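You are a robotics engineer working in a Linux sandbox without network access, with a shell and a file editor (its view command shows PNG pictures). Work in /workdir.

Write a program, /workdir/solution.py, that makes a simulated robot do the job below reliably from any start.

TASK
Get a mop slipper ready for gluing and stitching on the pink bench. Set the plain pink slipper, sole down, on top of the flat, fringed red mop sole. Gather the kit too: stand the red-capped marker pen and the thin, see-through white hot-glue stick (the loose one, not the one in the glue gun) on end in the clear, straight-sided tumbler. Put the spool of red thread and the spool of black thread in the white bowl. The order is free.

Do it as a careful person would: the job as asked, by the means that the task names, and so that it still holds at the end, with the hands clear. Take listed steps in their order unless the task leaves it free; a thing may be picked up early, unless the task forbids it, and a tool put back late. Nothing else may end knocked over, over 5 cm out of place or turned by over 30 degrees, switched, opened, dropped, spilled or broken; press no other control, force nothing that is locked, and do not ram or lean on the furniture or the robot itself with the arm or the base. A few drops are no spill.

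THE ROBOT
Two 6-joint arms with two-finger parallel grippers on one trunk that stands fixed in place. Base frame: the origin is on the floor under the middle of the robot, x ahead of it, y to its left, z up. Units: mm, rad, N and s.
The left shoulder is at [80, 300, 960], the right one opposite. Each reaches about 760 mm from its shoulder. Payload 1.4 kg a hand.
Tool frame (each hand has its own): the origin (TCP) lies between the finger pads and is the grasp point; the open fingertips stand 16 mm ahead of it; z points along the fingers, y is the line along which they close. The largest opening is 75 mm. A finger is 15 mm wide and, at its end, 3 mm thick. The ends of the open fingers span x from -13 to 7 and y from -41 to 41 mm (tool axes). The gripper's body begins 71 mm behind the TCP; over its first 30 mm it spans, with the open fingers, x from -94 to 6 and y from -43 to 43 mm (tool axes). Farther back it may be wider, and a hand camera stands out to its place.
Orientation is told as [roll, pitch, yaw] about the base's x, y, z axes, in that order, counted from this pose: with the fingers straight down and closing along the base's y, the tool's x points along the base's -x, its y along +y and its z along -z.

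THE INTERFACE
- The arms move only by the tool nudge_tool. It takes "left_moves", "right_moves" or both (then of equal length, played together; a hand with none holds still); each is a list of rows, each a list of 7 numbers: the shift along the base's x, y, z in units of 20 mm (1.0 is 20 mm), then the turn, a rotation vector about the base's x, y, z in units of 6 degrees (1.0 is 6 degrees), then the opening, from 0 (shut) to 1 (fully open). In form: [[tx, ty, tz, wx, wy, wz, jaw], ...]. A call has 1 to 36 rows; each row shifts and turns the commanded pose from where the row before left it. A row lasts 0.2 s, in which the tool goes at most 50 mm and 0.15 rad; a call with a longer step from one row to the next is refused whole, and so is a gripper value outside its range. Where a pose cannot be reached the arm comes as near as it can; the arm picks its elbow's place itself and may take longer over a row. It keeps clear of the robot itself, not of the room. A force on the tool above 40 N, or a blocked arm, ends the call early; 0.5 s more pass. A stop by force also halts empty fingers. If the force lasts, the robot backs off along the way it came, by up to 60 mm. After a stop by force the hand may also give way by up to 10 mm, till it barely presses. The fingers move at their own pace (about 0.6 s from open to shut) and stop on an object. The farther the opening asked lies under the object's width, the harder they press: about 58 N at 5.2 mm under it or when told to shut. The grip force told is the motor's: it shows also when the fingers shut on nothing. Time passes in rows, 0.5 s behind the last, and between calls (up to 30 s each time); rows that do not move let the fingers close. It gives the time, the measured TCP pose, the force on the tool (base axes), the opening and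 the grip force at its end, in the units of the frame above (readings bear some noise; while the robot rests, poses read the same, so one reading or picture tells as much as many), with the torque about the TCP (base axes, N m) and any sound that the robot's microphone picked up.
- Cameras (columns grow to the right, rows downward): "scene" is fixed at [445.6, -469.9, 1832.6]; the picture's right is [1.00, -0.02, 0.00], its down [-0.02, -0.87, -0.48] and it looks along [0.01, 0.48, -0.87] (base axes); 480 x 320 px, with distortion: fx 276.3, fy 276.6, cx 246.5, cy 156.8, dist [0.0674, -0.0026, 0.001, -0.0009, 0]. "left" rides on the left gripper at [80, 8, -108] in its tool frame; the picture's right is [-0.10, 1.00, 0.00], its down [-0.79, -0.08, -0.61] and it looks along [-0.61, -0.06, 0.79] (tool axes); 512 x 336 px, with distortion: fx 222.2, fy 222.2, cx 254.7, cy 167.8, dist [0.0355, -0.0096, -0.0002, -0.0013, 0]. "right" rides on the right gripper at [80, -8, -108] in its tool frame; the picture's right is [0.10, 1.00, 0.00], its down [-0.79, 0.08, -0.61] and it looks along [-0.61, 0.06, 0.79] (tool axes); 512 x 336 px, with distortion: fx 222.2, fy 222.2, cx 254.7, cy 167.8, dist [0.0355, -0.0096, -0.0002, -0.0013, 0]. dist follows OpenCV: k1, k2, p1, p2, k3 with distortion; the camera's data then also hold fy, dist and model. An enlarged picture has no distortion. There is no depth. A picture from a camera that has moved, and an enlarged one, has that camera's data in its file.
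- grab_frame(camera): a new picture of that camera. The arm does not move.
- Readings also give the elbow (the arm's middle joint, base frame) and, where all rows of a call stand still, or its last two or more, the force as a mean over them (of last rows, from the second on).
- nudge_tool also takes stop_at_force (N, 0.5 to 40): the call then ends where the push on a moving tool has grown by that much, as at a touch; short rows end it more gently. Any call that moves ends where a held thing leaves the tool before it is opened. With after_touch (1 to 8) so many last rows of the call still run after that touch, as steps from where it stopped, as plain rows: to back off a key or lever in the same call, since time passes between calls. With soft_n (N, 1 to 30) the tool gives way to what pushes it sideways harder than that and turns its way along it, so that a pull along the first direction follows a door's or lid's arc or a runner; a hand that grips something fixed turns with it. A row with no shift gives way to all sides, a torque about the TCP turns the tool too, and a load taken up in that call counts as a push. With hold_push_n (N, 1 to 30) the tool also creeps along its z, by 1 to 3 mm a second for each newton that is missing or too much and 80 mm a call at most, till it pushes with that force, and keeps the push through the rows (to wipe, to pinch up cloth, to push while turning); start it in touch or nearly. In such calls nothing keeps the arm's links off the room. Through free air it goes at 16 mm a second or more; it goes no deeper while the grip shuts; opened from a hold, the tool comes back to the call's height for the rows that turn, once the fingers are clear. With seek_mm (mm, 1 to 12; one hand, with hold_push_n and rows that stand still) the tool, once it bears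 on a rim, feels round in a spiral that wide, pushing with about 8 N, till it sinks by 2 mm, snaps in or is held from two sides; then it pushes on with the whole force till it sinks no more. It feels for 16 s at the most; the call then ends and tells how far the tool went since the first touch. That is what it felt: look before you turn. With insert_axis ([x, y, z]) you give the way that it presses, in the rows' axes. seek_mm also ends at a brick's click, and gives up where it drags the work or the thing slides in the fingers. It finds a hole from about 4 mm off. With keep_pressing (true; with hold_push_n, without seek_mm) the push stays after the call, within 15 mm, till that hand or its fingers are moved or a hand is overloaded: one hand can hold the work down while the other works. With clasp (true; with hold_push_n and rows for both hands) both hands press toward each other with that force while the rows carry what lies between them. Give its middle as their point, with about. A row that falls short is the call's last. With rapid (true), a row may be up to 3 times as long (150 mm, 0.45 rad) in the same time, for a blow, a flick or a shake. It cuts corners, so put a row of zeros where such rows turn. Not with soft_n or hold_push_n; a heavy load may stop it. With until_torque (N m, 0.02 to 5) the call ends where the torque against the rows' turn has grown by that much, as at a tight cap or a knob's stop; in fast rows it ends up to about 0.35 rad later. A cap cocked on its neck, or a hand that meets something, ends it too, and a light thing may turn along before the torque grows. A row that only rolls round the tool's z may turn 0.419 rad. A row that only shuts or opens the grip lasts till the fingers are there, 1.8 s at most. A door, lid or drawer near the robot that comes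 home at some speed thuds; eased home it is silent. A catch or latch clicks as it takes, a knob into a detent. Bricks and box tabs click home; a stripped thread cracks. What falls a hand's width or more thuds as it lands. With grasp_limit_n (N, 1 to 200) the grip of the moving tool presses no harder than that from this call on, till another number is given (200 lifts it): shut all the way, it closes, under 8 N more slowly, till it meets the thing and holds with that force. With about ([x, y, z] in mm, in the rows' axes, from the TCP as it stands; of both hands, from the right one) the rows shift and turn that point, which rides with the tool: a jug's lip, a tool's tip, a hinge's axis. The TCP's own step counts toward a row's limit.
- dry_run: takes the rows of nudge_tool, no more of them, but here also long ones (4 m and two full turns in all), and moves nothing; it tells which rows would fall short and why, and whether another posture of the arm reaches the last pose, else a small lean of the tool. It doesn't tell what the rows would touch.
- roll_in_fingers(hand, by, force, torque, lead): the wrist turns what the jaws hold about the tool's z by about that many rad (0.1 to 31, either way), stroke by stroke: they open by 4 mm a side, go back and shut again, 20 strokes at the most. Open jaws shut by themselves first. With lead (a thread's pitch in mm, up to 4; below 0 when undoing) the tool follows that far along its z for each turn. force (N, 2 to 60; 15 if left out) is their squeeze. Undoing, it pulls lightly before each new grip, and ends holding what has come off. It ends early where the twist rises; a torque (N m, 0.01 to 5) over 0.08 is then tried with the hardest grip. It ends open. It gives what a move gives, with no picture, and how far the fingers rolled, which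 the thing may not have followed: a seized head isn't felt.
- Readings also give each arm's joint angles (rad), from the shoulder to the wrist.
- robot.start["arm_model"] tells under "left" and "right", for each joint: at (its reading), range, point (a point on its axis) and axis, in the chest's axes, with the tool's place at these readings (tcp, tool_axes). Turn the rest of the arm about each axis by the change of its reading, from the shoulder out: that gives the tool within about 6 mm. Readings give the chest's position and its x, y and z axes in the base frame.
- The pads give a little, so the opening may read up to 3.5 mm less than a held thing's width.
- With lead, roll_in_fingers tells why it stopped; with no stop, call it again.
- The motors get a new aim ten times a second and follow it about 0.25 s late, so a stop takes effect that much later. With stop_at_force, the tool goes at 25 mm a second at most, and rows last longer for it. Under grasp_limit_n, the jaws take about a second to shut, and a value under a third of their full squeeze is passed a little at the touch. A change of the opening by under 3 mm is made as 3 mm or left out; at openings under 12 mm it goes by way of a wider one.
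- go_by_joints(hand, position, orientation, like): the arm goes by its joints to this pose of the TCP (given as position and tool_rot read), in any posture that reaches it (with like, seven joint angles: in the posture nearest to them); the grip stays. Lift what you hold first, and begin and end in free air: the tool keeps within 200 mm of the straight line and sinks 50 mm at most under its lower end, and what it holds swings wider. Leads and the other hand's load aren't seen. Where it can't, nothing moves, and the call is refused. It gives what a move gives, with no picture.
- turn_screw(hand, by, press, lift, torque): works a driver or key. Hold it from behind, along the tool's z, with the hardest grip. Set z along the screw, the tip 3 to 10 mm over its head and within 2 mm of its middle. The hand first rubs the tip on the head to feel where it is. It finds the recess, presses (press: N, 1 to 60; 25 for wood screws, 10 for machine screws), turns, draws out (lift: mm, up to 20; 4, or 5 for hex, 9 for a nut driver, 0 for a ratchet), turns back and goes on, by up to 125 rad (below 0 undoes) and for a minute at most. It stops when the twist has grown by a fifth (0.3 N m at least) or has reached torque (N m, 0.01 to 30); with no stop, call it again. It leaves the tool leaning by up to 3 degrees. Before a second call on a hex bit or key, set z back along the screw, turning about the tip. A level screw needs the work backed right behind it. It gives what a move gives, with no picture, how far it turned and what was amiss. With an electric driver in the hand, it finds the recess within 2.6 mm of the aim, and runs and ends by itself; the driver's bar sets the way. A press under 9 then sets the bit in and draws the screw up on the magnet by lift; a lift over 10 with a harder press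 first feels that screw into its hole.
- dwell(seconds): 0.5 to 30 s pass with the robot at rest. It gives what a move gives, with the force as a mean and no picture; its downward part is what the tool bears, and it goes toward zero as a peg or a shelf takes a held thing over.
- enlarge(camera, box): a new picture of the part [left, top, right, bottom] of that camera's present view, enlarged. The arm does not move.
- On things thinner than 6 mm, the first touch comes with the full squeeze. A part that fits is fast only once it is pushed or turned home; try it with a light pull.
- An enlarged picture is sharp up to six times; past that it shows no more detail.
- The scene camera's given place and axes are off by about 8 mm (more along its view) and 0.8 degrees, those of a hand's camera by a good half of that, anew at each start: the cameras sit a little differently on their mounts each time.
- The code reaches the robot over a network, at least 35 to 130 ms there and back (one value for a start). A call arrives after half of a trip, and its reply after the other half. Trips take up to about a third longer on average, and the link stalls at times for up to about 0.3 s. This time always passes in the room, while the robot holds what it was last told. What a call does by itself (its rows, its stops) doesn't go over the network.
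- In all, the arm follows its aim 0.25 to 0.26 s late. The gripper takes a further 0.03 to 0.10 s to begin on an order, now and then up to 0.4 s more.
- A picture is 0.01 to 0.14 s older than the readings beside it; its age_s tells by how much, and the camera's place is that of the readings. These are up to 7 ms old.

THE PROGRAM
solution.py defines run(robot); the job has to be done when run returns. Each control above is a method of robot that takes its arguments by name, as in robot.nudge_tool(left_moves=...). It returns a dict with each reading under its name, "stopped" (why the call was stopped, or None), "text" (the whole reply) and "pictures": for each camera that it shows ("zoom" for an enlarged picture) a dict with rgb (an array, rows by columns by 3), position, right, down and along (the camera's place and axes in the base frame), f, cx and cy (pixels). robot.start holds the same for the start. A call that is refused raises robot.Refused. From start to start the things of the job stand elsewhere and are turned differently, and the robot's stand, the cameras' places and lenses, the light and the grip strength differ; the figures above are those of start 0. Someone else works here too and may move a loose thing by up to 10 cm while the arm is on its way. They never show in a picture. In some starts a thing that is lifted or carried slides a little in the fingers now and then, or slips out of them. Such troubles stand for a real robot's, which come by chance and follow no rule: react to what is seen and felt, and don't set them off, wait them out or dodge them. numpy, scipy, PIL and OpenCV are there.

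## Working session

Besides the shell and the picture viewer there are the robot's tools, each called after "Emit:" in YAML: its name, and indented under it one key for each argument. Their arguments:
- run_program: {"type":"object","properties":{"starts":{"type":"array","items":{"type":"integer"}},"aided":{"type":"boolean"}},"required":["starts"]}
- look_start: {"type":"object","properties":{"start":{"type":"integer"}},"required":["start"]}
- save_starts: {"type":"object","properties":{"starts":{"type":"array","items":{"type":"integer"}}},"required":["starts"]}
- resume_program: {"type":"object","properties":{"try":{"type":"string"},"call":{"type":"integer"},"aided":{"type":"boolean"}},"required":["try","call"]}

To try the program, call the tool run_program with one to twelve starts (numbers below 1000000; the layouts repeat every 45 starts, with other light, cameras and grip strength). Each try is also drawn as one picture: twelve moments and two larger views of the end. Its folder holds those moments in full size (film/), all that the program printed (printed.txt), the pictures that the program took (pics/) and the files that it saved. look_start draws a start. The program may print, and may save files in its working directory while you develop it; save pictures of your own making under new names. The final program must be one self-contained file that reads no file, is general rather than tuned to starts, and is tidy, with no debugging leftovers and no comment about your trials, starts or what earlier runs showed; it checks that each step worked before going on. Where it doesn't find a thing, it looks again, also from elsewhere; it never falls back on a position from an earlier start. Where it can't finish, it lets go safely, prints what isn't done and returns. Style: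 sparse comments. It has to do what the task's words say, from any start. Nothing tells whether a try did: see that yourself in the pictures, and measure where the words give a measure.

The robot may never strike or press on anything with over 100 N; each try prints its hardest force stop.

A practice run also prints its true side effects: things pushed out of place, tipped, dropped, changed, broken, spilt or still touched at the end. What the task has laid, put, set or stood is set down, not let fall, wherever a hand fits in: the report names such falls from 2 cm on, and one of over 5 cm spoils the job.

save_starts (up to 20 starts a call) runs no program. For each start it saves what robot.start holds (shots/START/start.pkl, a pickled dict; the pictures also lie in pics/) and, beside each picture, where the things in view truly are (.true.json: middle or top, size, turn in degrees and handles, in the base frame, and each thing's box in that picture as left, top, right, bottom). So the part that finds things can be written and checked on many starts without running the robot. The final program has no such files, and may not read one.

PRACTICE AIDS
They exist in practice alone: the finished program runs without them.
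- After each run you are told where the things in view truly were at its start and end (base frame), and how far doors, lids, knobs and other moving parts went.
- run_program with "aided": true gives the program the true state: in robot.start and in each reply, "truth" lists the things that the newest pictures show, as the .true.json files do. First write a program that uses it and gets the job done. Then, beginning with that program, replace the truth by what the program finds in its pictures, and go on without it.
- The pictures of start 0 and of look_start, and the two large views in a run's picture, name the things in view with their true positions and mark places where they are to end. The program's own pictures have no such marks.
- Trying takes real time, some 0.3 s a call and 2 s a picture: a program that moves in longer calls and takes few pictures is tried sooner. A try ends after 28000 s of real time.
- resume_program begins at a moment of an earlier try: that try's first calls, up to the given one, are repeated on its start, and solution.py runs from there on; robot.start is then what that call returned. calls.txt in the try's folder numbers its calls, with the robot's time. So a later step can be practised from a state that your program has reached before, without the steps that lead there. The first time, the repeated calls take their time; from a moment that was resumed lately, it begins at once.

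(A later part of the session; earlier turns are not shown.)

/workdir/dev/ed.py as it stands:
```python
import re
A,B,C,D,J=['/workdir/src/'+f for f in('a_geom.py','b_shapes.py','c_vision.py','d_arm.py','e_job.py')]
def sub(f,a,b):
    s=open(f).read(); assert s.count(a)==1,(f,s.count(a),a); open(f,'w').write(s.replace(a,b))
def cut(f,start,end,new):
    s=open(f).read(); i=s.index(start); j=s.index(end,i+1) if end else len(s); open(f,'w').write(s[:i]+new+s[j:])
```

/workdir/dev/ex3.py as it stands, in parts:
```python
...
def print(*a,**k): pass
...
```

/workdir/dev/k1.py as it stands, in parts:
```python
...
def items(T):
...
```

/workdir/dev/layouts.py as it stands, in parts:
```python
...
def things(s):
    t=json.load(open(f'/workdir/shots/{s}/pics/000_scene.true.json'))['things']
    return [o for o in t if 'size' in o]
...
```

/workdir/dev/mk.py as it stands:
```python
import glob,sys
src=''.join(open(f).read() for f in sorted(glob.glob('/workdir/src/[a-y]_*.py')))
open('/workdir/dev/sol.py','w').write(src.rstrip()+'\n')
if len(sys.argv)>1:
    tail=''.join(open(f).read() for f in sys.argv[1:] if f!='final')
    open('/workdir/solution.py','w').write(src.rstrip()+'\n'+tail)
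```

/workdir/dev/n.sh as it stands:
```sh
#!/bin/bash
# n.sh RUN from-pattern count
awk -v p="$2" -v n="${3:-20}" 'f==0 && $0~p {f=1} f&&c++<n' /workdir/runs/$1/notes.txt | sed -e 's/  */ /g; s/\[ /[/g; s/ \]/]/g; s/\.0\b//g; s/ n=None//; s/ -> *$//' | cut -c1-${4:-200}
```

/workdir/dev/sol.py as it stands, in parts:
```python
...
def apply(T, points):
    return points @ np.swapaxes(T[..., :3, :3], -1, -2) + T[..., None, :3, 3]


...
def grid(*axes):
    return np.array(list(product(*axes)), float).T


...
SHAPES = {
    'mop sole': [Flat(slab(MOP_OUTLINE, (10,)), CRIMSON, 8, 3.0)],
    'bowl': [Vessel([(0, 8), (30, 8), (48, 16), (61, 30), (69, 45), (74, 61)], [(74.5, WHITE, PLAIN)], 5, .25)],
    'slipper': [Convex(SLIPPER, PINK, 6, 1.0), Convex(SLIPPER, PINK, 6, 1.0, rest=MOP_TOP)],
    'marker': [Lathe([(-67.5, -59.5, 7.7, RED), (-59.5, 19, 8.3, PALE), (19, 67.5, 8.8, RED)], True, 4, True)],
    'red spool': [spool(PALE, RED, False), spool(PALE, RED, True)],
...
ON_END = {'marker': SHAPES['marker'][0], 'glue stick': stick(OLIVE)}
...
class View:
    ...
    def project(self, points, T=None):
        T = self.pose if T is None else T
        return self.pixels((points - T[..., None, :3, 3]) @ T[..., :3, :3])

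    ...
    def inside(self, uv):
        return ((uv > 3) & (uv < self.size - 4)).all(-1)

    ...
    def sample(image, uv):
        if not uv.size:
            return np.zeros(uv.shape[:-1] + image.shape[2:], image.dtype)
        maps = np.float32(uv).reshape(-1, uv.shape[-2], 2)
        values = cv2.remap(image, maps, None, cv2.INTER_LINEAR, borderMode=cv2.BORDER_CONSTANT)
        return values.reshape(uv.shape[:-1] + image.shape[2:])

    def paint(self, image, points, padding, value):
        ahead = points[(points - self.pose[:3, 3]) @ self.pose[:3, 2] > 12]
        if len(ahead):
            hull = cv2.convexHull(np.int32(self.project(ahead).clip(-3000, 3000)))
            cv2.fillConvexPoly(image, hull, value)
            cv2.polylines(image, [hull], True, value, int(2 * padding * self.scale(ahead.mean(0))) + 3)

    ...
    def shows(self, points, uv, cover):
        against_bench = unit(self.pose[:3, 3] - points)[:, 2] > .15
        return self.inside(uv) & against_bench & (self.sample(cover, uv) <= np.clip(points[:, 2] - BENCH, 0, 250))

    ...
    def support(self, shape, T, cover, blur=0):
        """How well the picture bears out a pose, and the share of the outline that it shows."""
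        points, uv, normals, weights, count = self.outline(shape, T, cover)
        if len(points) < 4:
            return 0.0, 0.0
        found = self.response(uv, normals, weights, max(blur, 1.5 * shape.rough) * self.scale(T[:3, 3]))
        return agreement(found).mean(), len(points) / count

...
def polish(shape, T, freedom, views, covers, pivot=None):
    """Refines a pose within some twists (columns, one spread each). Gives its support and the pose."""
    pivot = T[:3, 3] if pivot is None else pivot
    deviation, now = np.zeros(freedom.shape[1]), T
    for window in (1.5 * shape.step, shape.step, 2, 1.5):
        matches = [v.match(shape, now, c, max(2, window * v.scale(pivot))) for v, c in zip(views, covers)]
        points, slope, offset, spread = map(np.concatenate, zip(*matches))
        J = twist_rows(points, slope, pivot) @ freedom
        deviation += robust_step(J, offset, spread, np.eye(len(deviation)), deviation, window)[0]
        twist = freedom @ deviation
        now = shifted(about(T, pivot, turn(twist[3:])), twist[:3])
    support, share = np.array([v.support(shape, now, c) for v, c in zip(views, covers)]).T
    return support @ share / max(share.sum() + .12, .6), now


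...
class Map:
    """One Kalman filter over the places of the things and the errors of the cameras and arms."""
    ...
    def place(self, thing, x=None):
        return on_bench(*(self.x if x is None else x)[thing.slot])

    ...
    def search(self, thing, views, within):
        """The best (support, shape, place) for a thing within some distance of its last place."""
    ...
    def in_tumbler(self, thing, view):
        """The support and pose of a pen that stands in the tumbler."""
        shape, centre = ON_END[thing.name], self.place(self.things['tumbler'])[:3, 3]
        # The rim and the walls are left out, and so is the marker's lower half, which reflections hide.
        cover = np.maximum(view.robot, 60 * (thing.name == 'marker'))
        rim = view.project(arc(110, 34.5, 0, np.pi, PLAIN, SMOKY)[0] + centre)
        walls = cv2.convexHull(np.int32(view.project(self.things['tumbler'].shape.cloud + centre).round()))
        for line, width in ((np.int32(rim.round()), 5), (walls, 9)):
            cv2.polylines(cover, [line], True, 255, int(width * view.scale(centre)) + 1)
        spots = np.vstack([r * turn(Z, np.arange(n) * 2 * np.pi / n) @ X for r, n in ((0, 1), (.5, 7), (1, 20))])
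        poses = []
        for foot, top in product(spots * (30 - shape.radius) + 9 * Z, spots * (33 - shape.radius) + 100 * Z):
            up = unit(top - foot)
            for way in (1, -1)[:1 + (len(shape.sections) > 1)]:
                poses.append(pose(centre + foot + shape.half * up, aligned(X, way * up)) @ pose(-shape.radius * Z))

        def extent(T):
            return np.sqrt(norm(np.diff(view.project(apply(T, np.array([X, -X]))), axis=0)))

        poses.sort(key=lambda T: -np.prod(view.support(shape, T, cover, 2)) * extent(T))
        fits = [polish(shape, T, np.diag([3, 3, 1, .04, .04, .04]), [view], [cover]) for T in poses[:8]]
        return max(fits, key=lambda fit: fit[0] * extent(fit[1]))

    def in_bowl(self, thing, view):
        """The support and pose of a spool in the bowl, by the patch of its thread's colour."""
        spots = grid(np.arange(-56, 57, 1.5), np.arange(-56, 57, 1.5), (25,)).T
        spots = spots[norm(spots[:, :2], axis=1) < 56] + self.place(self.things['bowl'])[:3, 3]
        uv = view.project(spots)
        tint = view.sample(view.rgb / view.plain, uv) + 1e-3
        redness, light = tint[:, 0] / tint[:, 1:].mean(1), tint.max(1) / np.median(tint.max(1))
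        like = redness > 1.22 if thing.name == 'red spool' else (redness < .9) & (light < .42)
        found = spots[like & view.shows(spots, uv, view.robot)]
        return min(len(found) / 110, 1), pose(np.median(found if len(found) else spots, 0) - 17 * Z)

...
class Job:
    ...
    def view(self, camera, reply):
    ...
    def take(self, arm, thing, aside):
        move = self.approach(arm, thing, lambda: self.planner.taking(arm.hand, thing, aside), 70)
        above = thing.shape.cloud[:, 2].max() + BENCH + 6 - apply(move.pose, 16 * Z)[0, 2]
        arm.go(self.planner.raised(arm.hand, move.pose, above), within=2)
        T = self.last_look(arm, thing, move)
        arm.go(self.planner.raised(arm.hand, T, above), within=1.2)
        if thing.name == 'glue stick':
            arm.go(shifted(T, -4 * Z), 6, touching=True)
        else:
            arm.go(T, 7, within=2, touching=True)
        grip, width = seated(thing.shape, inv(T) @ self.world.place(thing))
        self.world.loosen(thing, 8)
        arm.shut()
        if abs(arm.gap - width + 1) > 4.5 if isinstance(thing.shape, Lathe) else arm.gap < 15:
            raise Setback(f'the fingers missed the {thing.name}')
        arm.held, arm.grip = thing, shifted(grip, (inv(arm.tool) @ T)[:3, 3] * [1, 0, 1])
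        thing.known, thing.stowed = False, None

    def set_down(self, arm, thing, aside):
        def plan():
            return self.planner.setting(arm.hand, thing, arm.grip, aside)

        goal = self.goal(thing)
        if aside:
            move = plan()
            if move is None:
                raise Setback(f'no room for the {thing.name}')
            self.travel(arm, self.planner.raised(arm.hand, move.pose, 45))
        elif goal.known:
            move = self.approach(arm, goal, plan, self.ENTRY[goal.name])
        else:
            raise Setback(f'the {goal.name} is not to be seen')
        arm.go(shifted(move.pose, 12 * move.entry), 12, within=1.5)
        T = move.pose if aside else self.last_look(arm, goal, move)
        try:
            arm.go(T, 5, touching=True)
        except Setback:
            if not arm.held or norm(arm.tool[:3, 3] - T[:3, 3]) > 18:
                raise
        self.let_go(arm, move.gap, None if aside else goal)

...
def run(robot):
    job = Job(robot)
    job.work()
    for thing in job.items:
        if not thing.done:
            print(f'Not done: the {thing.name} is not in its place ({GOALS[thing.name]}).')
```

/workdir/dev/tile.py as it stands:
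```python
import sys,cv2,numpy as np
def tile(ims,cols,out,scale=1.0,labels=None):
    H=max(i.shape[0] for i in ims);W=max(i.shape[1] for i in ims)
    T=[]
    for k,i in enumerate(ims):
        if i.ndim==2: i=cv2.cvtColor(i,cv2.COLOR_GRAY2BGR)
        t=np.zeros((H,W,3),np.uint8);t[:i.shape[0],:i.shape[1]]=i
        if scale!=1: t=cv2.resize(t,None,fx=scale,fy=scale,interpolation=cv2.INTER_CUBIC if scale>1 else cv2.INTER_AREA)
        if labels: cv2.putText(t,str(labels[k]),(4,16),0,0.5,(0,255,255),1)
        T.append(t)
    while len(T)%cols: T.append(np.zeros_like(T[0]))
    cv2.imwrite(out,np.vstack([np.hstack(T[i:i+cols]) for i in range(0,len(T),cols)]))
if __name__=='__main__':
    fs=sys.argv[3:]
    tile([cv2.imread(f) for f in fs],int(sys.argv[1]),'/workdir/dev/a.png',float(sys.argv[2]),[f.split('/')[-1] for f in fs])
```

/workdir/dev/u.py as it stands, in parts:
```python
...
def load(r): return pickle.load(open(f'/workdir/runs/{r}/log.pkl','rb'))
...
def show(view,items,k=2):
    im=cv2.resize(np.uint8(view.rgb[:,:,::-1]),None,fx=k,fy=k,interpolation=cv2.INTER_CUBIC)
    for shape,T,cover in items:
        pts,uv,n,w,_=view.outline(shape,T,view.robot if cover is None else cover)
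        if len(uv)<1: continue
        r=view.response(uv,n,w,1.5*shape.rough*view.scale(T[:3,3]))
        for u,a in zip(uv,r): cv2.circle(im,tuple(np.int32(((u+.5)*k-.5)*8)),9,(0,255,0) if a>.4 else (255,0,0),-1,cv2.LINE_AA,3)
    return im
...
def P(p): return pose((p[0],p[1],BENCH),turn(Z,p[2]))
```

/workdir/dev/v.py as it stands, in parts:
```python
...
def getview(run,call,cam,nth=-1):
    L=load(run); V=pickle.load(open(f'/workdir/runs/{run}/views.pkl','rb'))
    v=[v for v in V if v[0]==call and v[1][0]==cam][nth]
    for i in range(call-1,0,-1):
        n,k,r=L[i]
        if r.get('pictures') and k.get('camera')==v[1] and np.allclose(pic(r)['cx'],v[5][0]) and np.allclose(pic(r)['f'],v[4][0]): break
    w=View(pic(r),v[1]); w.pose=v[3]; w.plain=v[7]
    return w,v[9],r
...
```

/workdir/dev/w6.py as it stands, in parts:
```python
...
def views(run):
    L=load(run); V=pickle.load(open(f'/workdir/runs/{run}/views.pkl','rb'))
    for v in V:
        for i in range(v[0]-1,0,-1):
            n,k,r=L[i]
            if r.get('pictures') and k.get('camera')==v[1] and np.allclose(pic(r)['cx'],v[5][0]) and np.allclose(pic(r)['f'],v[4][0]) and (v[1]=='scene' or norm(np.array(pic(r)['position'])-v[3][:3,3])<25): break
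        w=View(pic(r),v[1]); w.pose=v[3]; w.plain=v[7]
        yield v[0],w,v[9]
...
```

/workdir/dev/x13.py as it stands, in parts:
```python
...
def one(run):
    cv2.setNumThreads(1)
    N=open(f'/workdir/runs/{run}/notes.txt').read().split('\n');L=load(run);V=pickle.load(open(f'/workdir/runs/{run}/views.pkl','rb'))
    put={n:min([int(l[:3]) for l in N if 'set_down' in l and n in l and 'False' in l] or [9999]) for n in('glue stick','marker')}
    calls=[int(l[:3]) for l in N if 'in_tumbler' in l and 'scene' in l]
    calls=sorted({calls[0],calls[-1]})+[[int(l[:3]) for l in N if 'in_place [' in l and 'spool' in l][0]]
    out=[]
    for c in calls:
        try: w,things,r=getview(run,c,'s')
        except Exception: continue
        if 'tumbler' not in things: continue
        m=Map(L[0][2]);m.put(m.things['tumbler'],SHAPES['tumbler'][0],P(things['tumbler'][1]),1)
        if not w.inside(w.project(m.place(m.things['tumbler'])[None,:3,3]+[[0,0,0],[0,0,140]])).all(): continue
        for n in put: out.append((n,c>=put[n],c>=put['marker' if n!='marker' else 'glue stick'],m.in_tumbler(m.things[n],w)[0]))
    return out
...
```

```bash
cd /workdir/dev && ./n.sh 025_start241 '^157 draw' 62 230; cat v.py
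```

```text
157 draw [right,red spool]
158 set_jaw [14] -> gap 14.1 at [664.2 -269.7 882.1]
159 travel [right,[235. -300. 975.]] -> err [-2. -0.6 2.7] gap 14.1 
159 withdraw [right]
161 fuse [scene] -> bowl:[1.00,1.00] tumbl:[1.00,0.85] 
161 fuse [scene] -> bowl:[1.00,0.26] marke:[0.95,0.97] red s:[0.09,1.00] tumbl:[1.00,1.00] 
161 search [red spool,140] -> [0.77,lying,[680.5 -235.2 800.]] 
161 fuse [scene] -> bowl:[1.00,1.00] tumbl:[1.00,0.85] 
161 fuse [scene] -> bowl:[1.00,0.26] marke:[0.95,1.00] red s:[0.86,1.00] tumbl:[1.00,1.00] 
161 in_place [red spool,scene] -> False 
161 taking [right,red spool,False] -> Move(c13.6 p[676.3 -240.4 824.] pitch48 gap70) 
161 taking [left,red spool,False]
161 choose -> [right,red spool,direct] 
161 taking [right,red spool,False] -> Move(c13.6 p[676.3 -240.4 824.] pitch48 gap70) 
162 set_jaw [70] -> gap 69.4 at [232.1 -300.4 977.8]
163 travel [right,[676.3 -240.4 894.]] -> err [-3.5 1.4 2.6] gap 69.4 
165 fuse [right] -> red s:[0.75,1.00] 
165 fuse [scene] -> bowl:[1.00,0.33] marke:[0.84,0.50] red s:[0.77,1.00] tumbl:[1.00,0.83] 
165 search [red spool,25] -> [0.71,lying,[680.4 -234.8 800.]] 
165 look [right,red spool]
165 taking [right,red spool,False] -> Move(c16.5 p[676.2 -240.2 824.] pitch48 gap70) 
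169 go [[676.2 -240.2 894.]] -> err [-0.1 -0.2 -0.7] F [8.2, -1, 1.3] gap 69.4 n=2 
169 approach [right,red spool,f,70] -> Move(c16.5 p[676.2 -240.2 824.] pitch48 gap70) 
172 go [[676.2 -240.2 844.7]] -> err [-1. 0.1 -3.6] F [3, 0.2, -1.5] gap 69.4 n=2 
174 fuse [right] -> marke:[0.59,0.11] red s:[0.58,0.93] 
174 fuse [scene] -> bowl:[1.00,0.32] marke:[0.92,0.29] red s:[0.69,0.83] tumbl:[1.00,0.53] 
174 search [red spool,140] -> [0.59,lying,[680.7 -235.2 800.]] 
174 look [right,red spool]
174 last_look [right,red spool,Move(c16.5 p[676.2 -240.2 824.] pitch48 gap70)] -> [676.4 -240.3 824.] 
176 go [[676.4 -240.3 844.7]] -> err [0.5 0.1 3.] F [-3, 0.6, -1.3] gap 69.4 n=1.2 
178 go [[676.4 -240.3 824.],7] -> err [0.3 0.7 -2.4] F [9.1, -1.2, 2.6] gap 69.4 n=2 
179 set_jaw [0] -> gap 15.8 at [675. -239. 821.8]
180 set_jaw [0] -> gap 15.8 at [675. -239. 821.8]
180 SETBACK in take the fingers missed the red spool
181 set_jaw [70] -> gap 69.4 at [669.9 -234.4 822.4]
182 go [[669.9 -234.4 872.4],12] -> err [-1. -1.5 -6.7] F [6.4, 0.7, -0.8] gap 69.6 
183 travel [right,[235. -300. 975.]] -> err [-1.5 2. 1.5] gap 69.6 
183 withdraw [right]
185 fuse [scene] -> bowl:[1.00,1.00] tumbl:[1.00,0.85] 
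185 fuse [scene] -> bowl:[1.00,0.32] marke:[0.95,1.00] red s:[0.84,1.00] tumbl:[1.00,1.00] 
185 search [red spool,25] -> [0.76,lying,[678.7 -233.4 800.]] 
185 in_place [red spool,scene] -> False 
185 taking [right,red spool,False] -> Move(c7.9 p[674.7 -238.6 824.] pitch48 gap70) 
185 taking [left,red spool,False]
185 choose -> [right,red spool,direct] 
185 taking [right,red spool,False] -> Move(c7.9 p[674.7 -238.6 824.] pitch48 gap70) 
186 travel [right,[674.7 -238.6 894.]] -> err [0.8 1.4 6.2] gap 69.6 
188 fuse [right] -> red s:[0.69,0.90] 
188 fuse [scene] -> bowl:[1.00,0.34] marke:[0.88,0.55] red s:[0.77,1.00] tumbl:[1.00,0.85] 
188 search [red spool,25] -> [0.70,lying,[678.6 -232.8 800.]] 
188 look [right,red spool]
188 taking [right,red spool,False] -> Move(c10.8 p[674.5 -238.4 824.] pitch48 gap70) 
191 go [[674.5 -238.4 894.]] -> err [-0.7 0.2 -1.8] F [9.7, -0.9, 0.5] gap 69.6 n=2 
191 approach [right,red spool,f,70] -> Move(c10.8 p[674.5 -238.4 824.] pitch48 gap70) 
193 go [[674.5 -238.4 844.7]] -> err [0.3 1.3 -3.] F [-9.3, 1.8, 0] gap 69.6 n=2 
195 fuse [right] -> marke:[0.41,0.11] red s:[0.45,1.00] 
195 fuse [scene] -> bowl:[1.00,0.34] marke:[0.91,0.26] red s:[0.70,0.70] tumbl:[1.00,0.51] 
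195 search [red spool,140] -> [0.50,lying,[678.8 -234.2 800.]] 
195 look [right,red spool]
195 last_look [right,red spool,Move(c10.8 p[674.5 -238.4 824.] pitch48 gap70)] -> [674.5 -238.4 824.] 
197 go [[674.5 -238.4 844.7]] -> err [-0.2 -0.9 -0.2] F [-4, 0.3, 0.8] gap 69.6 n=1.2 
200 go [[674.5 -238.4 824.],7] -> err [-0.4 -0.3 -2.3] F [-4, 0.1, -1.7] gap 69.6 n=2 
"""overlay of fused views: python3 dev/v.py RUN call call ... (call = number in notes of the fuse line; picks camera by suffix e.g. 59r 59s)"""
from u import *
def getview(run,call,cam,nth=-1):
    L=load(run); V=pickle.load(open(f'/workdir/runs/{run}/views.pkl','rb'))
    v=[v for v in V if v[0]==call and v[1][0]==cam][nth]
    for i in range(call-1,0,-1):
        n,k,r=L[i]
        if r.get('pictures') and k.get('camera')==v[1] and np.allclose(pic(r)['cx'],v[5][0]) and np.allclose(pic(r)['f'],v[4][0]): break
    w=View(pic(r),v[1]); w.pose=v[3]; w.plain=v[7]
    return w,v[9],r
if __name__=='__main__':
    ims=[]
    for a in sys.argv[2:]:
        w,things,r=getview(sys.argv[1],int(a[:-1]),a[-1])
        im=show(w,[(SHAPES[n][k],P(x),None) for n,(k,x) in things.items()],int(os.environ.get('K',2)))
        cv2.putText(im,a,(5,20),0,.7,(255,255,0),2); ims.append(im)
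    h=max(i.shape[0] for i in ims);w=max(i.shape[1] for i in ims)
    ims=[cv2.copyMakeBorder(i,0,h-i.shape[0],0,w-i.shape[1],0) for i in ims]
    c=int(os.environ.get('C',2)); ims+=[ims[0]*0]*(-len(ims)%c) if len(ims)>1 else []
    cv2.imwrite('/workdir/dev/a.png',np.vstack([np.hstack(ims[i:i+c]) for i in range(0,len(ims),c)]))
```

```bash
cd /workdir/dev && ./n.sh 025_start241 '^301 deliver' 50 200
```

```text
301 deliver [right,marker,False]
303 travel [right,[235. -300. 975.]] -> err [0.5 -0.8 2.7] gap 30.2 
303 withdraw [right]
304 fuse [scene] -> bowl:[1.00,0.42] red s:[0.85,0.83] tumbl:[0.84,1.00] 
304 search [tumbler,25] -> [0.75,S,[631.5 -162.8 800.]] 
304 in_tumbler [marker,scene] -> [0.33,[627.8 -149.5 876.8]] 
304 in_place [marker,scene] -> False 
312 fuse [scene] -> bowl:[1.00,0.32] red s:[0.85,0.80] tumbl:[0.82,1.00] 
312 fuse [scene] -> bowl:[1.00,1.00] red s:[0.86,0.80] tumbl:[0.80,1.00] 
312 fuse [scene] -> mop s:[0.70,0.38] bowl:[1.00,1.00] slipp:[1.00,0.35] red s:[0.86,0.77] tumbl:[0.76,1.00] 
312 fuse [scene] -> mop s:[0.87,0.85] bowl:[1.00,0.32] slipp:[1.00,1.00] 
312 fuse [scene] -> red s:[0.85,0.80] tumbl:[0.81,1.00] 
312 fuse [scene] -> bowl:[1.00,0.75] red s:[0.87,0.80] tumbl:[0.80,1.00] 
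312 fuse [scene] -> mop s:[0.83,0.36] bowl:[1.00,0.86] slipp:[1.00,0.30] 
312 fuse [scene] -> mop s:[0.88,0.84] slipp:[1.00,1.00] 
312 search [marker,280] -> [0.86,lying,[616.5 -267.8 800.]] 
312 look_around []
314 fuse [scene] -> bowl:[1.00,0.42] marke:[1.00,0.18] red s:[0.84,0.80] tumbl:[0.84,1.00] 
314 fuse [scene] -> bowl:[1.00,0.27] marke:[1.00,0.18] red s:[0.83,0.80] tumbl:[0.84,1.00] 
314 search [tumbler,25] -> [0.79,S,[631.4 -162.8 800.]] 
314 in_place [marker,scene] -> False 
314 find [marker]
314 taking [right,red spool,False] -> Move(c7.4 p[666.8 -241.7 823.7] pitch51 gap70) 
314 taking [left,red spool,False]
314 choose -> [right,red spool,direct] 
314 taking [right,red spool,False] -> Move(c7.4 p[666.8 -241.7 823.7] pitch51 gap70) 
315 set_jaw [70] -> gap 70.2 at [235.2 -300.7 977.5]
316 travel [right,[666.8 -241.7 893.7]] -> err [0.4 1.3 3.4] gap 70.2 
318 fuse [right] -> red s:[0.78,0.80] 
318 fuse [scene] -> bowl:[1.00,0.37] marke:[0.97,0.18] red s:[0.80,0.80] tumbl:[0.80,0.84] 
318 search [red spool,25] -> [0.73,lying,[671.1 -235.9 800.]] 
318 look [right,red spool]
318 taking [right,red spool,False] -> Move(c10.4 p[666.7 -241.6 823.7] pitch51 gap70) 
322 go [[666.7 -241.6 893.7]] -> err [-2.9 0.8 -12.6] F [4.7, -0.6, 0] gap 70.2 n=2 
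322 approach [right,red spool,f,70] -> Move(c10.4 p[666.7 -241.6 823.7] pitch51 gap70) 
323 go [[666.7 -241.6 844.1]] -> err [0.4 -1. 4.5] F [-0.2, 0.7, 2.7] gap 70.2 n=2 
325 fuse [right] -> marke:[-0.10,0.37] red s:[0.60,0.88] 
325 fuse [scene] -> bowl:[1.00,0.37] marke:[0.99,0.18] red s:[0.73,0.73] tumbl:[0.68,0.52] 
325 search [marker,140] -> [0.26,lying,[617. -270. 800.]] 
325 search [red spool,140] -> [0.64,lying,[671.2 -236.5 800.]] 
325 SETBACK in look the marker is not where it was
326 go [[667.1 -242.5 898.6],12] -> err [-0. 0. 4.] F [-13.4, 2, -1.7] gap 70.2 
327 travel [right,[235. -300. 975.]] -> err [-0. 0.9 0.8] gap 70.2 
327 withdraw [right]
329 fuse [scene] -> bowl:[1.00,1.00] tumbl:[0.81,0.85] 
329 fuse [scene] -> bowl:[1.00,0.37] marke:[0.98,0.18] red s:[0.83,0.80] tumbl:[0.84,1.00] 
329 search [red spool,25] -> [0.72,lying,[671.1 -236.3 800.]] 
329 in_place [red spool,scene] -> False 
329 taking [right,marker,False] -> Move(c6.9 p[568.6 -288.1 819.5] pitch16 gap46) 
329 taking [left,marker,False]
```

```bash
cd /workdir/dev && K=1 C=2 python3 v.py 025_start241 174r 174s 304s 318s
```

```text
(no output)
```

View /workdir/dev/a.png

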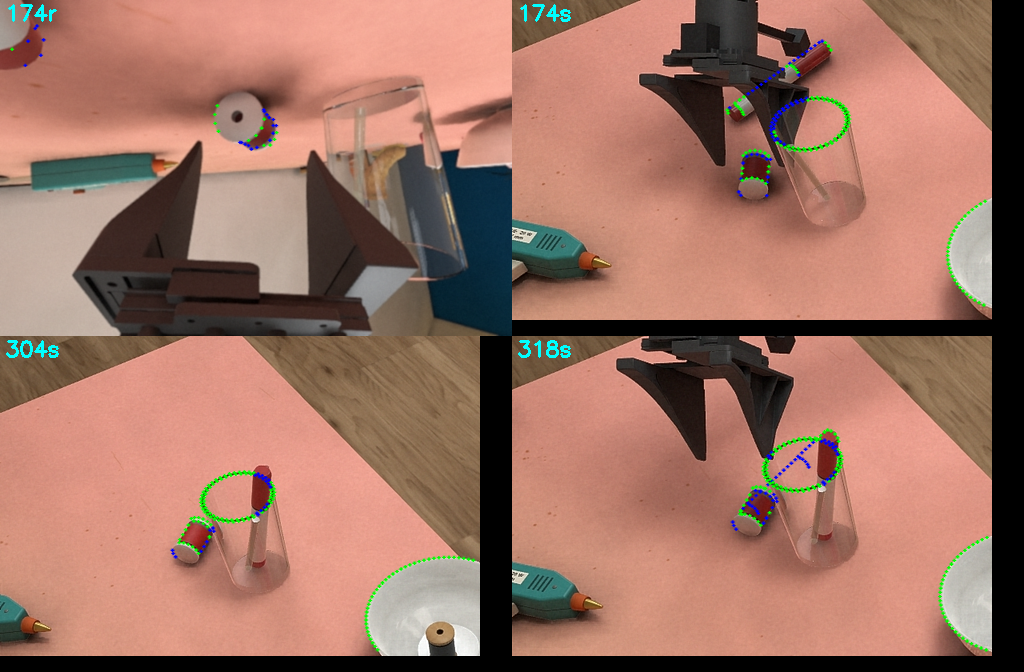

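```bash
cd /workdir/dev && grep -E 'set_jaw \[0\]' ../runs/025_start241/notes.txt | cut -c1-100; cat u.py | head -40; python3 - <<'E'
from u import *
L=load('025_start241')
for i in (161,165,174,185,195,207,227,250,270,460):
    for j in range(i-1,i+1):
        r=L[j][2]
        for t in r.get('truth') or []:
            if 'spool' in t['name'] and t['centre'][1]<-100: print(j,L[j][0],t['centre'],t['tilt'],t['yaw'],t.get('size'))
print(L[178][2]['text'][:1500])
E
```

```text
 48 set_jaw [0] ->  gap 38.4 at [585.7 213.2 851.3]
 49 set_jaw [0] ->  gap 37.3 at [585.6 212.6 851.3]
 81 set_jaw [0] ->  gap 27.0 at [668.8 -52.7 835.4]
 82 set_jaw [0] ->  gap 27.0 at [668.9 -53.  835.1]
111 set_jaw [0] ->  gap 5.9 at [ 466.5 -189.4  817.6]
112 set_jaw [0] ->  gap 5.9 at [ 466.5 -189.4  817.6]
129 set_jaw [0] ->  gap 0.0 at [ 234.2 -301.3  979.1]
147 set_jaw [0] ->  gap 0.0 at [ 231.9 -300.3  977.8]
179 set_jaw [0] ->  gap 15.8 at [ 675.  -239.   821.8]
180 set_jaw [0] ->  gap 15.8 at [ 675.  -239.   821.8]
201 set_jaw [0] ->  gap 15.4 at [ 674.8 -238.2  828.2]
202 set_jaw [0] ->  gap 15.4 at [ 674.8 -238.2  828.2]
221 set_jaw [0] ->  gap 15.8 at [ 674.8 -240.6  821.2]
222 set_jaw [0] ->  gap 15.8 at [ 674.7 -240.6  820.7]
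244 set_jaw [0] ->  gap 15.8 at [ 671.7 -240.7  821.6]
245 set_jaw [0] ->  gap 15.8 at [ 671.7 -240.7  821.6]
264 set_jaw [0] ->  gap 15.8 at [ 669.3 -241.3  821. ]
265 set_jaw [0] ->  gap 15.8 at [ 669.3 -241.3  820.5]
285 set_jaw [0] ->  gap 19.4 at [ 540.7 -369.6  816.5]
286 set_jaw [0] ->  gap 19.4 at [ 540.4 -369.7  816.3]
344 set_jaw [0] ->  gap 0.0 at [ 568.  -288.4  819.8]
345 set_jaw [0] ->  gap 0.0 at [ 568.  -288.4  819.8]
368 set_jaw [0] ->  gap 0.0 at [ 568.8 -289.   818.5]
369 set_jaw [0] ->  gap 0.0 at [ 568.8 -289.1  818.4]
387 set_jaw [0] ->  gap 0.0 at [ 568.7 -286.1  816.5]
388 set_jaw [0] ->  gap 0.0 at [ 568.7 -286.1  816.5]
407 set_jaw [0] ->  gap 0.0 at [ 572.3 -287.5  825.7]
408 set_jaw [0] ->  gap 0.0 at [ 572.3 -287.5  825.7]
430 set_jaw [0] ->  gap 0.0 at [ 568.5 -287.3  816.1]
431 set_jaw [0] ->  gap 0.0 at [ 568.5 -287.3  816.1]
451 set_jaw [0] ->  gap 0.0 at [ 566.7 -287.8  816.6]
452 set_jaw [0] ->  gap 0.0 at [ 566.7 -287.8  816.6]
import sys,pickle,time,os
sys.path.insert(0,'/workdir/dev')
from sol import *
from tile import tile
np.set_printoptions(precision=2,suppress=True,linewidth=200)
def load(r): return pickle.load(open(f'/workdir/runs/{r}/log.pkl','rb'))
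def pic(rep): return list(rep['pictures'].values())[0]
NAMES={'white bowl':'bowl','right-foot plain slipper':'slipper','marker pen':'marker','mop sole':'mop sole','tumbler':'tumbler','glue stick':'glue stick'}
def truths(T):
    o={}
    for t in T:
        n=NAMES.get(t['name'])
        if t['name']=='thread spool': n='spool1' if 'spool0' in o else 'spool0'
        if n: o[n]=np.r_[t['centre'][:2],rad(t['yaw'])]
    return o
def show(view,items,k=2):
    im=cv2.resize(np.uint8(view.rgb[:,:,::-1]),None,fx=k,fy=k,interpolation=cv2.INTER_CUBIC)
    for shape,T,cover in items:
        pts,uv,n,w,_=view.outline(shape,T,view.robot if cover is None else cover)
        if len(uv)<1: continue
        r=view.response(uv,n,w,1.5*shape.rough*view.scale(T[:3,3]))
        for u,a in zip(uv,r): cv2.circle(im,tuple(np.int32(((u+.5)*k-.5)*8)),9,(0,255,0) if a>.4 else (255,0,0),-1,cv2.LINE_AA,3)
    return im
def benchcol(view):
    G=grid(np.arange(520,850,15),np.arange(-450,500,15),(BENCH,)).T
    uv=view.project(G);uv=uv[view.inside(uv)];uv=uv[view.sample(view.robot,uv)==0]
    return np.float32(np.median(view.sample(view.rgb,uv),0))
def P(p): return pose((p[0],p[1],BENCH),turn(Z,p[2]))
160 enlarge [682.0, -237.0, 814.0] 90 -30.0 [28.0, 28.0, 43.0]
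161 nudge_tool [682.0, -237.0, 814.0] 90 -30.0 [28.0, 28.0, 43.0]
164 grab_frame [682.0, -237.0, 814.0] 90 -30.0 [28.0, 28.0, 43.0]
165 nudge_tool [682.0, -237.0, 814.0] 90 -30.0 [28.0, 28.0, 43.0]
173 grab_frame [682.0, -237.0, 814.0] 90 -30.0 [28.0, 28.0, 43.0]
174 nudge_tool [682.0, -237.0, 814.0] 90 -30.0 [28.0, 28.0, 43.0]
184 enlarge [680.0, -235.0, 814.0] 90 -50.0 [28.0, 28.0, 43.0]
185 nudge_tool [680.0, -235.0, 814.0] 90 -50.0 [28.0, 28.0, 43.0]
194 grab_frame [680.0, -235.0, 814.0] 90 -50.0 [28.0, 28.0, 43.0]
195 nudge_tool [680.0, -235.0, 814.0] 90 -50.0 [28.0, 28.0, 43.0]
206 enlarge [681.0, -237.0, 814.0] 90 -53.0 [28.0, 28.0, 43.0]
207 nudge_tool [681.0, -237.0, 814.0] 90 -53.0 [28.0, 28.0, 43.0]
226 enlarge [677.0, -237.0, 814.0] 90 -51.0 [28.0, 28.0, 43.0]
227 nudge_tool [677.0, -237.0, 814.0] 90 -51.0 [28.0, 28.0, 43.0]
249 enlarge [673.0, -237.0, 814.0] 90 -52.0 [28.0, 28.0, 43.0]
250 nudge_tool [673.0, -237.0, 814.0] 90 -52.0 [28.0, 28.0, 43.0]
269 enlarge [672.0, -238.0, 814.0] 90 -50.0 [28.0, 28.0, 43.0]
270 nudge_tool [672.0, -238.0, 814.0] 90 -50.0 [28.0, 28.0, 43.0]
459 enlarge [672.0, -238.0, 814.0] 90 -50.0 [28.0, 28.0, 43.0]
460 grab_frame [672.0, -238.0, 814.0] 90 -50.0 [28.0, 28.0, 43.0]
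t: 346.0
left_position: [235.8, 299.7, 976.5]
left_tool_rot: [0.005, 0.011, -0.027]
left_ft_force: [0.2, 0.7, 1.0]
left_mean force: [0.86, 0.83, 1.05]
left_moment: [0.0, 0.03, 0.0]
left_finger_gap: 75.0
left_finger_force: 0.1
left_joint angles: [0.01, -0.19, 0.0, 2.012, 1.328, 1.576, -0.016]
left_elbow: [30.0, 300.1, 1218.9]
right_position: [675.7, -240.5, 829.3]
right_tool_rot: [0.302, -0.82, 0.49]
right_ft_force: [-9.4, 0.2, 0.6]
right_mean force: [-0.74, -0.15, 0.18]
right_moment: [-0.01, -0.03, 0.04]
right_finger_gap: 15.8
right_finger_force: 26.7
right_joint angles: [-0.044, 1.239, 0.0, 0.632, 0.665, 0.915, -0.454]
right_elbow: [328.9, -311.9, 1046.0]
right joints allow a turn about the tool's z of: [0.524, -1.571]
chest position: [-0.1, 0.1, 960.0]
chest axes: [[1.0, 0.0, 0.0], [0.0, 1.0, 0.0], [0.0, 0.0, 1.0]]
```

```bash
cd /workdir/dev && python3 - <<'E'
import glob,re,collections
G=collections.defaultdict(list)
for f in sorted(glob.glob('../runs/0[12]*/notes.txt')):
    N=open(f).read().split('\n')
    for i,l in enumerate(N):
        m=re.search(r'take \[\w+,([a-z ]+),|SETBACK in take the fingers missed the (.*)',l)
        if m and i:
            g=re.search(r'gap ([\d.]+)',N[i-1])
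            if g: G[(m[1] or m[2]).replace('red ','').replace('black ',''),bool(m[2])].append((float(g[1]),f.split('/')[2]))
for k,v in G.items():
    c=collections.Counter(round(a) for a,_ in v)
    print(k,sorted(c.items()))
    if k[1]: print('   ',[(a,b) for a,b in v if a>1])
E
```

```text
('spool', True) [(0, 11), (5, 1), (6, 1), (15, 1), (16, 4)]
    [(4.8, '015_start39'), (5.8, '015_start39'), (15.8, '025_start241'), (15.4, '025_start241'), (15.8, '025_start241'), (15.8, '025_start241'), (15.8, '025_start241')]
('slipper', False) [(33, 1), (35, 15), (36, 34), (37, 35), (38, 10), (39, 4), (40, 1), (41, 1)]
('spool', False) [(24, 1), (26, 84), (27, 103), (42, 1)]
('glue stick', False) [(6, 99)]
('marker', False) [(16, 62), (17, 3), (19, 28), (20, 9)]
('glue stick', True) [(0, 2), (11, 1), (12, 1), (14, 1)]
    [(11.5, '014_start4'), (14.0, '014_start4'), (10.9, '014_start4')]
('marker', True) [(0, 11)]
    []
```

```bash
cd /workdir/dev && cat > x14.py <<'E'
"""marker in tumbler: edge support and cap colour, present vs absent"""
from u import *
from v import getview
import glob,re
from multiprocessing import Pool
def red(view,pts):
    uv=view.project(pts); tint=view.sample(view.rgb/view.plain,uv)+1e-3
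    return tint[...,0]/tint[...,1:].mean(-1)
def one(run):
    cv2.setNumThreads(1)
    N=open(f'/workdir/runs/{run}/notes.txt').read().split('\n');L=load(run)
    put=min([int(l[:3]) for l in N if 'set_down' in l and 'marker' in l and 'False' in l] or [9999])
    calls=[int(l[:3]) for l in N if 'in_tumbler' in l and 'scene' in l]
    calls=sorted({calls[0],calls[-1]})+[int(l[:3]) for l in N if 'in_place [' in l and 'spool' in l][:1]
    out=[]
    for c in calls:
        try: w,things,r=getview(run,c,'s')
        except Exception: continue
        if 'tumbler' not in things: continue
        m=Map(L[0][2])
        for n,(k,x) in things.items():
            if n!='marker': m.put(m.things[n],SHAPES[n][k],P(x),1)
        if not w.inside(w.project(m.place(m.things['tumbler'])[None,:3,3]+[[0,0,0],[0,0,140]])).all(): continue
        s,T=m.in_tumbler(m.things['marker'],w)
        cap=apply(T,np.c_[np.arange(24,64,3),np.zeros(14),np.full(14,8.8)])
        rr=red(w,cap)
        uv=np.int32(w.project(m.place(m.things['tumbler'])[None,:3,3]+[0,0,70])[0])
        im=show(w,[(ON_END['marker'],T,None)],2); im=cv2.copyMakeBorder(im,200,200,200,200,0)[2*uv[1]+200-110:2*uv[1]+200+110,2*uv[0]+200-80:2*uv[0]+200+80].copy()
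        cv2.putText(im,'%s %.2f %.2f'%(run[9:],s,np.mean(rr>1.22)),(2,12),0,.45,(255,255,0),1)
        out.append((run,c,c>=put,s,np.mean(rr>1.22),np.median(rr),im))
    return out
if __name__=='__main__':
    runs=[d.split('/')[-2] for d in sorted(glob.glob('/workdir/runs/02[2345]_*/views.pkl'))]
    R=sum(Pool(2).map(one,runs),[])
    pickle.dump(R,open('/tmp/x14.pkl','wb'))
    for p in (True,False):
        print(p,sorted([(round(float(r[3]),2),round(float(r[4]),2)) for r in R if r[2]==p]))
E
python3 mk.py; time python3 x14.py
```

```text
True [(0.28, 0.93), (0.34, 1.0), (0.36, 0.5), (0.36, 0.93), (0.38, 1.0), (0.42, 0.57), (0.43, 0.21), (0.43, 0.5), (0.43, 0.86), (0.43, 1.0), (0.43, 1.0), (0.44, 0.71), (0.44, 0.71), (0.44, 0.86), (0.44, 0.93), (0.44, 1.0), (0.46, 0.64), (0.46, 0.86), (0.46, 1.0), (0.47, 0.57), (0.47, 0.86), (0.48, 0.93), (0.48, 1.0), (0.48, 1.0), (0.49, 0.79), (0.49, 1.0), (0.5, 0.86), (0.52, 0.36), (0.54, 0.29), (0.54, 0.36), (0.54, 0.79), (0.57, 1.0), (0.58, 0.79), (0.58, 1.0), (0.58, 1.0), (0.59, 0.93), (0.6, 0.07), (0.62, 1.0), (0.66, 0.64), (0.66, 1.0), (0.68, 1.0), (0.68, 1.0), (0.72, 1.0), (0.72, 1.0), (0.73, 1.0)]
False [(0.02, 0.0), (0.03, 0.0), (0.03, 0.0), (0.03, 0.0), (0.03, 0.0), (0.03, 0.0), (0.03, 0.0), (0.03, 0.0), (0.03, 0.0), (0.03, 0.07), (0.04, 0.0), (0.04, 0.0), (0.04, 0.0), (0.04, 0.0), (0.04, 0.0), (0.04, 0.0), (0.04, 0.0), (0.04, 0.07), (0.05, 0.0), (0.05, 0.0), (0.05, 0.0), (0.05, 0.0), (0.05, 0.0), (0.06, 0.0), (0.06, 0.0), (0.06, 0.0), (0.07, 0.0), (0.07, 0.0), (0.08, 0.0), (0.08, 0.0), (0.08, 0.0), (0.08, 0.0), (0.08, 0.0), (0.09, 0.0), (0.09, 0.0), (0.09, 0.0), (0.1, 0.0), (0.1, 0.14), (0.1, 0.71), (0.11, 0.0), (0.13, 0.0), (0.16, 0.0), (0.16, 0.14), (0.18, 0.0), (0.18, 0.0), (0.19, 0.0), (0.19, 0.0), (0.19, 0.57), (0.21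, 0.0), (0.22, 0.64), (0.23, 0.57)]
real	0m59.162s
user	1m47.475s
sys	0m1.644s
```

```bash
cd /workdir/dev && python3 - <<'E'
from u import *
R=pickle.load(open('/tmp/x14.pkl','rb'))
S=[r for r in R if r[2] and (r[4]<.6 or r[3]<.4)][:14]+[r for r in R if not r[2] and r[4]>.1]
ims=[r[6] for r in S]; ims+=[ims[0]*0]*(-len(ims)%7)
cv2.imwrite('a.png',np.vstack([np.hstack(ims[i:i+7]) for i in range(0,len(ims),7)]))
E
```

```text
(no output)
```

View /workdir/dev/a.png

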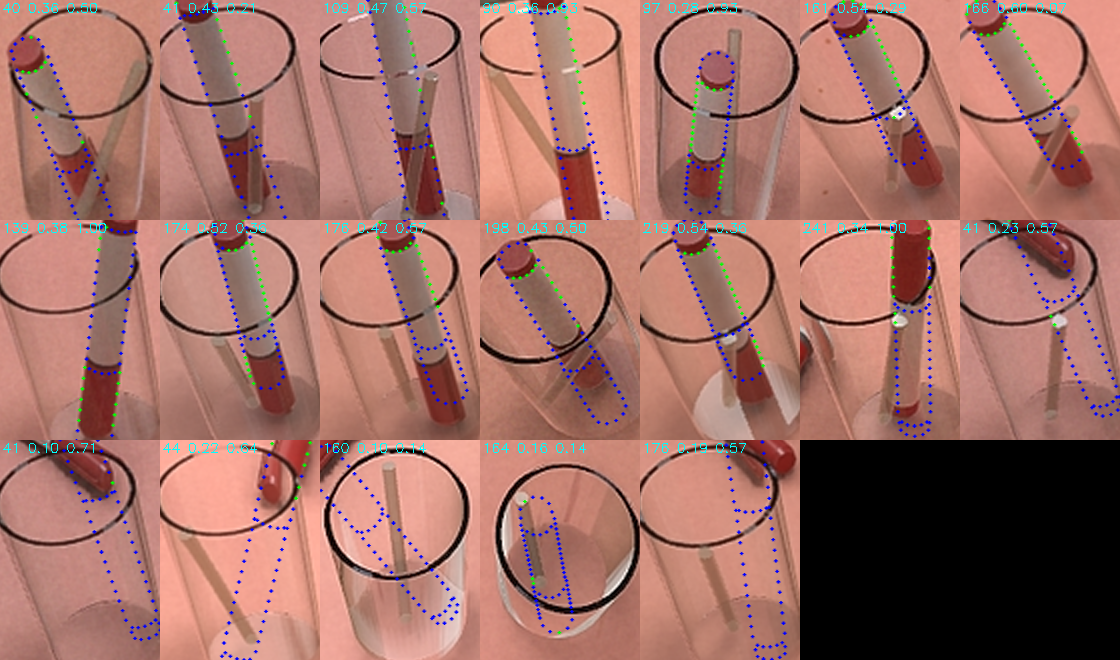

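```bash
cd /workdir/dev && python3 - <<'E'
from ed import *
sub(C,'''    def paint(self, image, points, padding, value):''','''    def tint(self, points):
        """The redness and the brightness of the picture at some points, as multiples of the bench's."""
        colour = self.sample(self.rgb, self.project(points)) / self.plain + 1e-3
        return colour[:, 0] / colour[:, 1:].mean(1), colour.max(1)

    def paint(self, image, points, padding, value):''')
sub(C,'''        poses.sort(key=lambda T: -np.prod(view.support(shape, T, cover, 2)) * extent(T))
        fits = [polish(shape, T, np.diag([3, 3, 1, .04, .04, .04]), [view], [cover]) for T in poses[:8]]
        return max(fits, key=lambda fit: fit[0] * extent(fit[1]))
''','''        cap = grid(np.arange(24, 64, 3), (0,), (shape.radius,)).T

        def red_cap(T):
            return .2 * np.mean(view.tint(apply(T, cap))[0] > 1.22) if thing.name == 'marker' else 0

        poses.sort(key=lambda T: -(np.prod(view.support(shape, T, cover, 2)) + red_cap(T) / 2) * extent(T))
        fits = [polish(shape, T, np.diag([3, 3, 1, .04, .04, .04]), [view], [cover]) for T in poses[:8]]
        return max([(support + red_cap(T), T) for support, T in fits], key=lambda fit: fit[0] * extent(fit[1]))
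''')
sub(C,'''        uv = view.project(spots)
        tint = view.sample(view.rgb / view.plain, uv) + 1e-3
        redness, light = tint[:, 0] / tint[:, 1:].mean(1), tint.max(1) / np.median(tint.max(1))
        like = redness > 1.22 if thing.name == 'red spool' else (redness < .9) & (light < .42)
        found = spots[like & view.shows(spots, uv, view.robot)]
''','''        redness, light = view.tint(spots)
        like = redness > 1.22 if thing.name == 'red spool' else (redness < .9) & (light < .42 * np.median(light))
        found = spots[like & view.shows(spots, view.project(spots), view.robot)]
''')
sub(C,'''    return support @ share / max(share.sum() + .12, .6), now''','''    return support @ share / max(share.sum() + .12, .6) * min(share.max() / .35, 1), now''')
sub(J,'''        if abs(arm.gap - width + 1) > 4.5 if isinstance(thing.shape, Lathe) else arm.gap < 15:
''','''        if not (width / 2 < arm.gap < width + 3.5 if isinstance(thing.shape, Lathe) else arm.gap > 15):
''')
E
python3 mk.py; time python3 x14.py; ./n.sh 025_start139 'set_down.*marker' 24 170
```

```text
True [(0.46, 0.93), (0.52, 0.71), (0.53, 0.5), (0.54, 1.0), (0.55, 1.0), (0.57, 0.93), (0.57, 1.0), (0.58, 0.71), (0.58, 0.93), (0.59, 0.64), (0.6, 0.86), (0.6, 0.86), (0.61, 0.5), (0.62, 0.86), (0.63, 0.86), (0.63, 1.0), (0.63, 1.0), (0.63, 1.0), (0.63, 1.0), (0.64, 1.0), (0.64, 1.0), (0.65, 0.93), (0.65, 1.0), (0.66, 1.0), (0.67, 0.79), (0.67, 0.93), (0.68, 0.86), (0.68, 1.0), (0.68, 1.0), (0.69, 1.0), (0.69, 1.0), (0.7, 0.86), (0.74, 0.79), (0.77, 1.0), (0.78, 0.93), (0.78, 1.0), (0.78, 1.0), (0.78, 1.0), (0.81, 0.93), (0.85, 1.0), (0.85, 1.0), (0.88, 1.0), (0.92, 1.0), (0.92, 1.0), (0.93, 1.0)]
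False [(0.03, 0.0), (0.03, 0.07), (0.03, 0.07), (0.03, 0.07), (0.03, 0.07), (0.04, 0.0), (0.04, 0.0), (0.04, 0.0), (0.04, 0.07), (0.04, 0.07), (0.04, 0.07), (0.04, 0.07), (0.04, 0.14), (0.04, 0.14), (0.04, 0.14), (0.05, 0.0), (0.05, 0.0), (0.05, 0.0), (0.05, 0.07), (0.05, 0.07), (0.05, 0.07), (0.05, 0.07), (0.05, 0.14), (0.06, 0.0), (0.06, 0.14), (0.07, 0.0), (0.07, 0.0), (0.07, 0.07), (0.07, 0.07), (0.07, 0.07), (0.07, 0.07), (0.08, 0.0), (0.09, 0.0), (0.1, 0.0), (0.1, 0.0), (0.11, 0.07), (0.11, 0.21), (0.11, 0.36), (0.13, 0.14), (0.14, 0.07), (0.18, 0.0), (0.18, 0.0), (0.19, 0.0), (0.19, 0.14), (0.2, 0.07), (0.2, 0.5), (0.21, 0.0), (0.24, 0.79), (0.3, 0.57), (0.35, 0.57), (0.35, 0.64)]
149 set_down [right,marker,False]
149 deliver [right,marker,False]
151 travel [right,[235. -300. 975.]] -> err [-1.8 -2. 1.1] gap 30.6 
151 withdraw [right]
152 fuse [scene] -> bowl:[1.00,0.59] red s:[0.98,0.50] tumbl:[0.80,1.00] 
152 search [tumbler,25] -> [0.71,S,[638.1 -192.8 800.]] 
152 in_tumbler [marker,scene] -> [0.37,[621.8 -184.2 867.]] 
152 in_place [marker,scene] -> False 
160 fuse [scene] -> bowl:[1.00,0.35] tumbl:[0.79,1.00] 
160 fuse [scene] -> bowl:[1.00,1.00] red s:[0.97,1.00] tumbl:[0.77,1.00] 
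160 fuse [scene] -> mop s:[0.60,0.33] bowl:[1.00,1.00] slipp:[1.00,0.35] red s:[0.98,0.32] tumbl:[0.73,1.00] 
160 fuse [scene] -> mop s:[0.84,0.80] bowl:[1.00,0.29] slipp:[0.96,1.00] 
160 fuse [scene] -> bowl:[1.00,0.45] red s:[0.98,1.00] tumbl:[0.78,1.00] 
160 fuse [scene] -> bowl:[1.00,1.00] red s:[0.98,1.00] tumbl:[0.74,1.00] 
160 fuse [scene] -> mop s:[0.94,0.25] bowl:[1.00,1.00] slipp:[1.00,0.27] red s:[0.99,1.00] 
160 fuse [scene] -> mop s:[0.87,0.88] slipp:[0.99,1.00] 
160 search [marker,280] -> [0.86,lying,[590.7 -300.1 800.]] 
160 look_around []
162 fuse [scene] -> bowl:[1.00,0.59] marke:[1.00,0.18] red s:[1.00,0.50] tumbl:[0.80,1.00] 
162 fuse [scene] -> bowl:[1.00,0.44] marke:[0.96,0.18] tumbl:[0.81,1.00] 
162 search [tumbler,25] -> [0.76,S,[638. -192.7 800.]] 
162 in_place [marker,scene] -> False 
162 find [marker]
162 taking [right,red spool,False]
real	1m5.144s
user	1m56.594s
sys	0m2.049s
```

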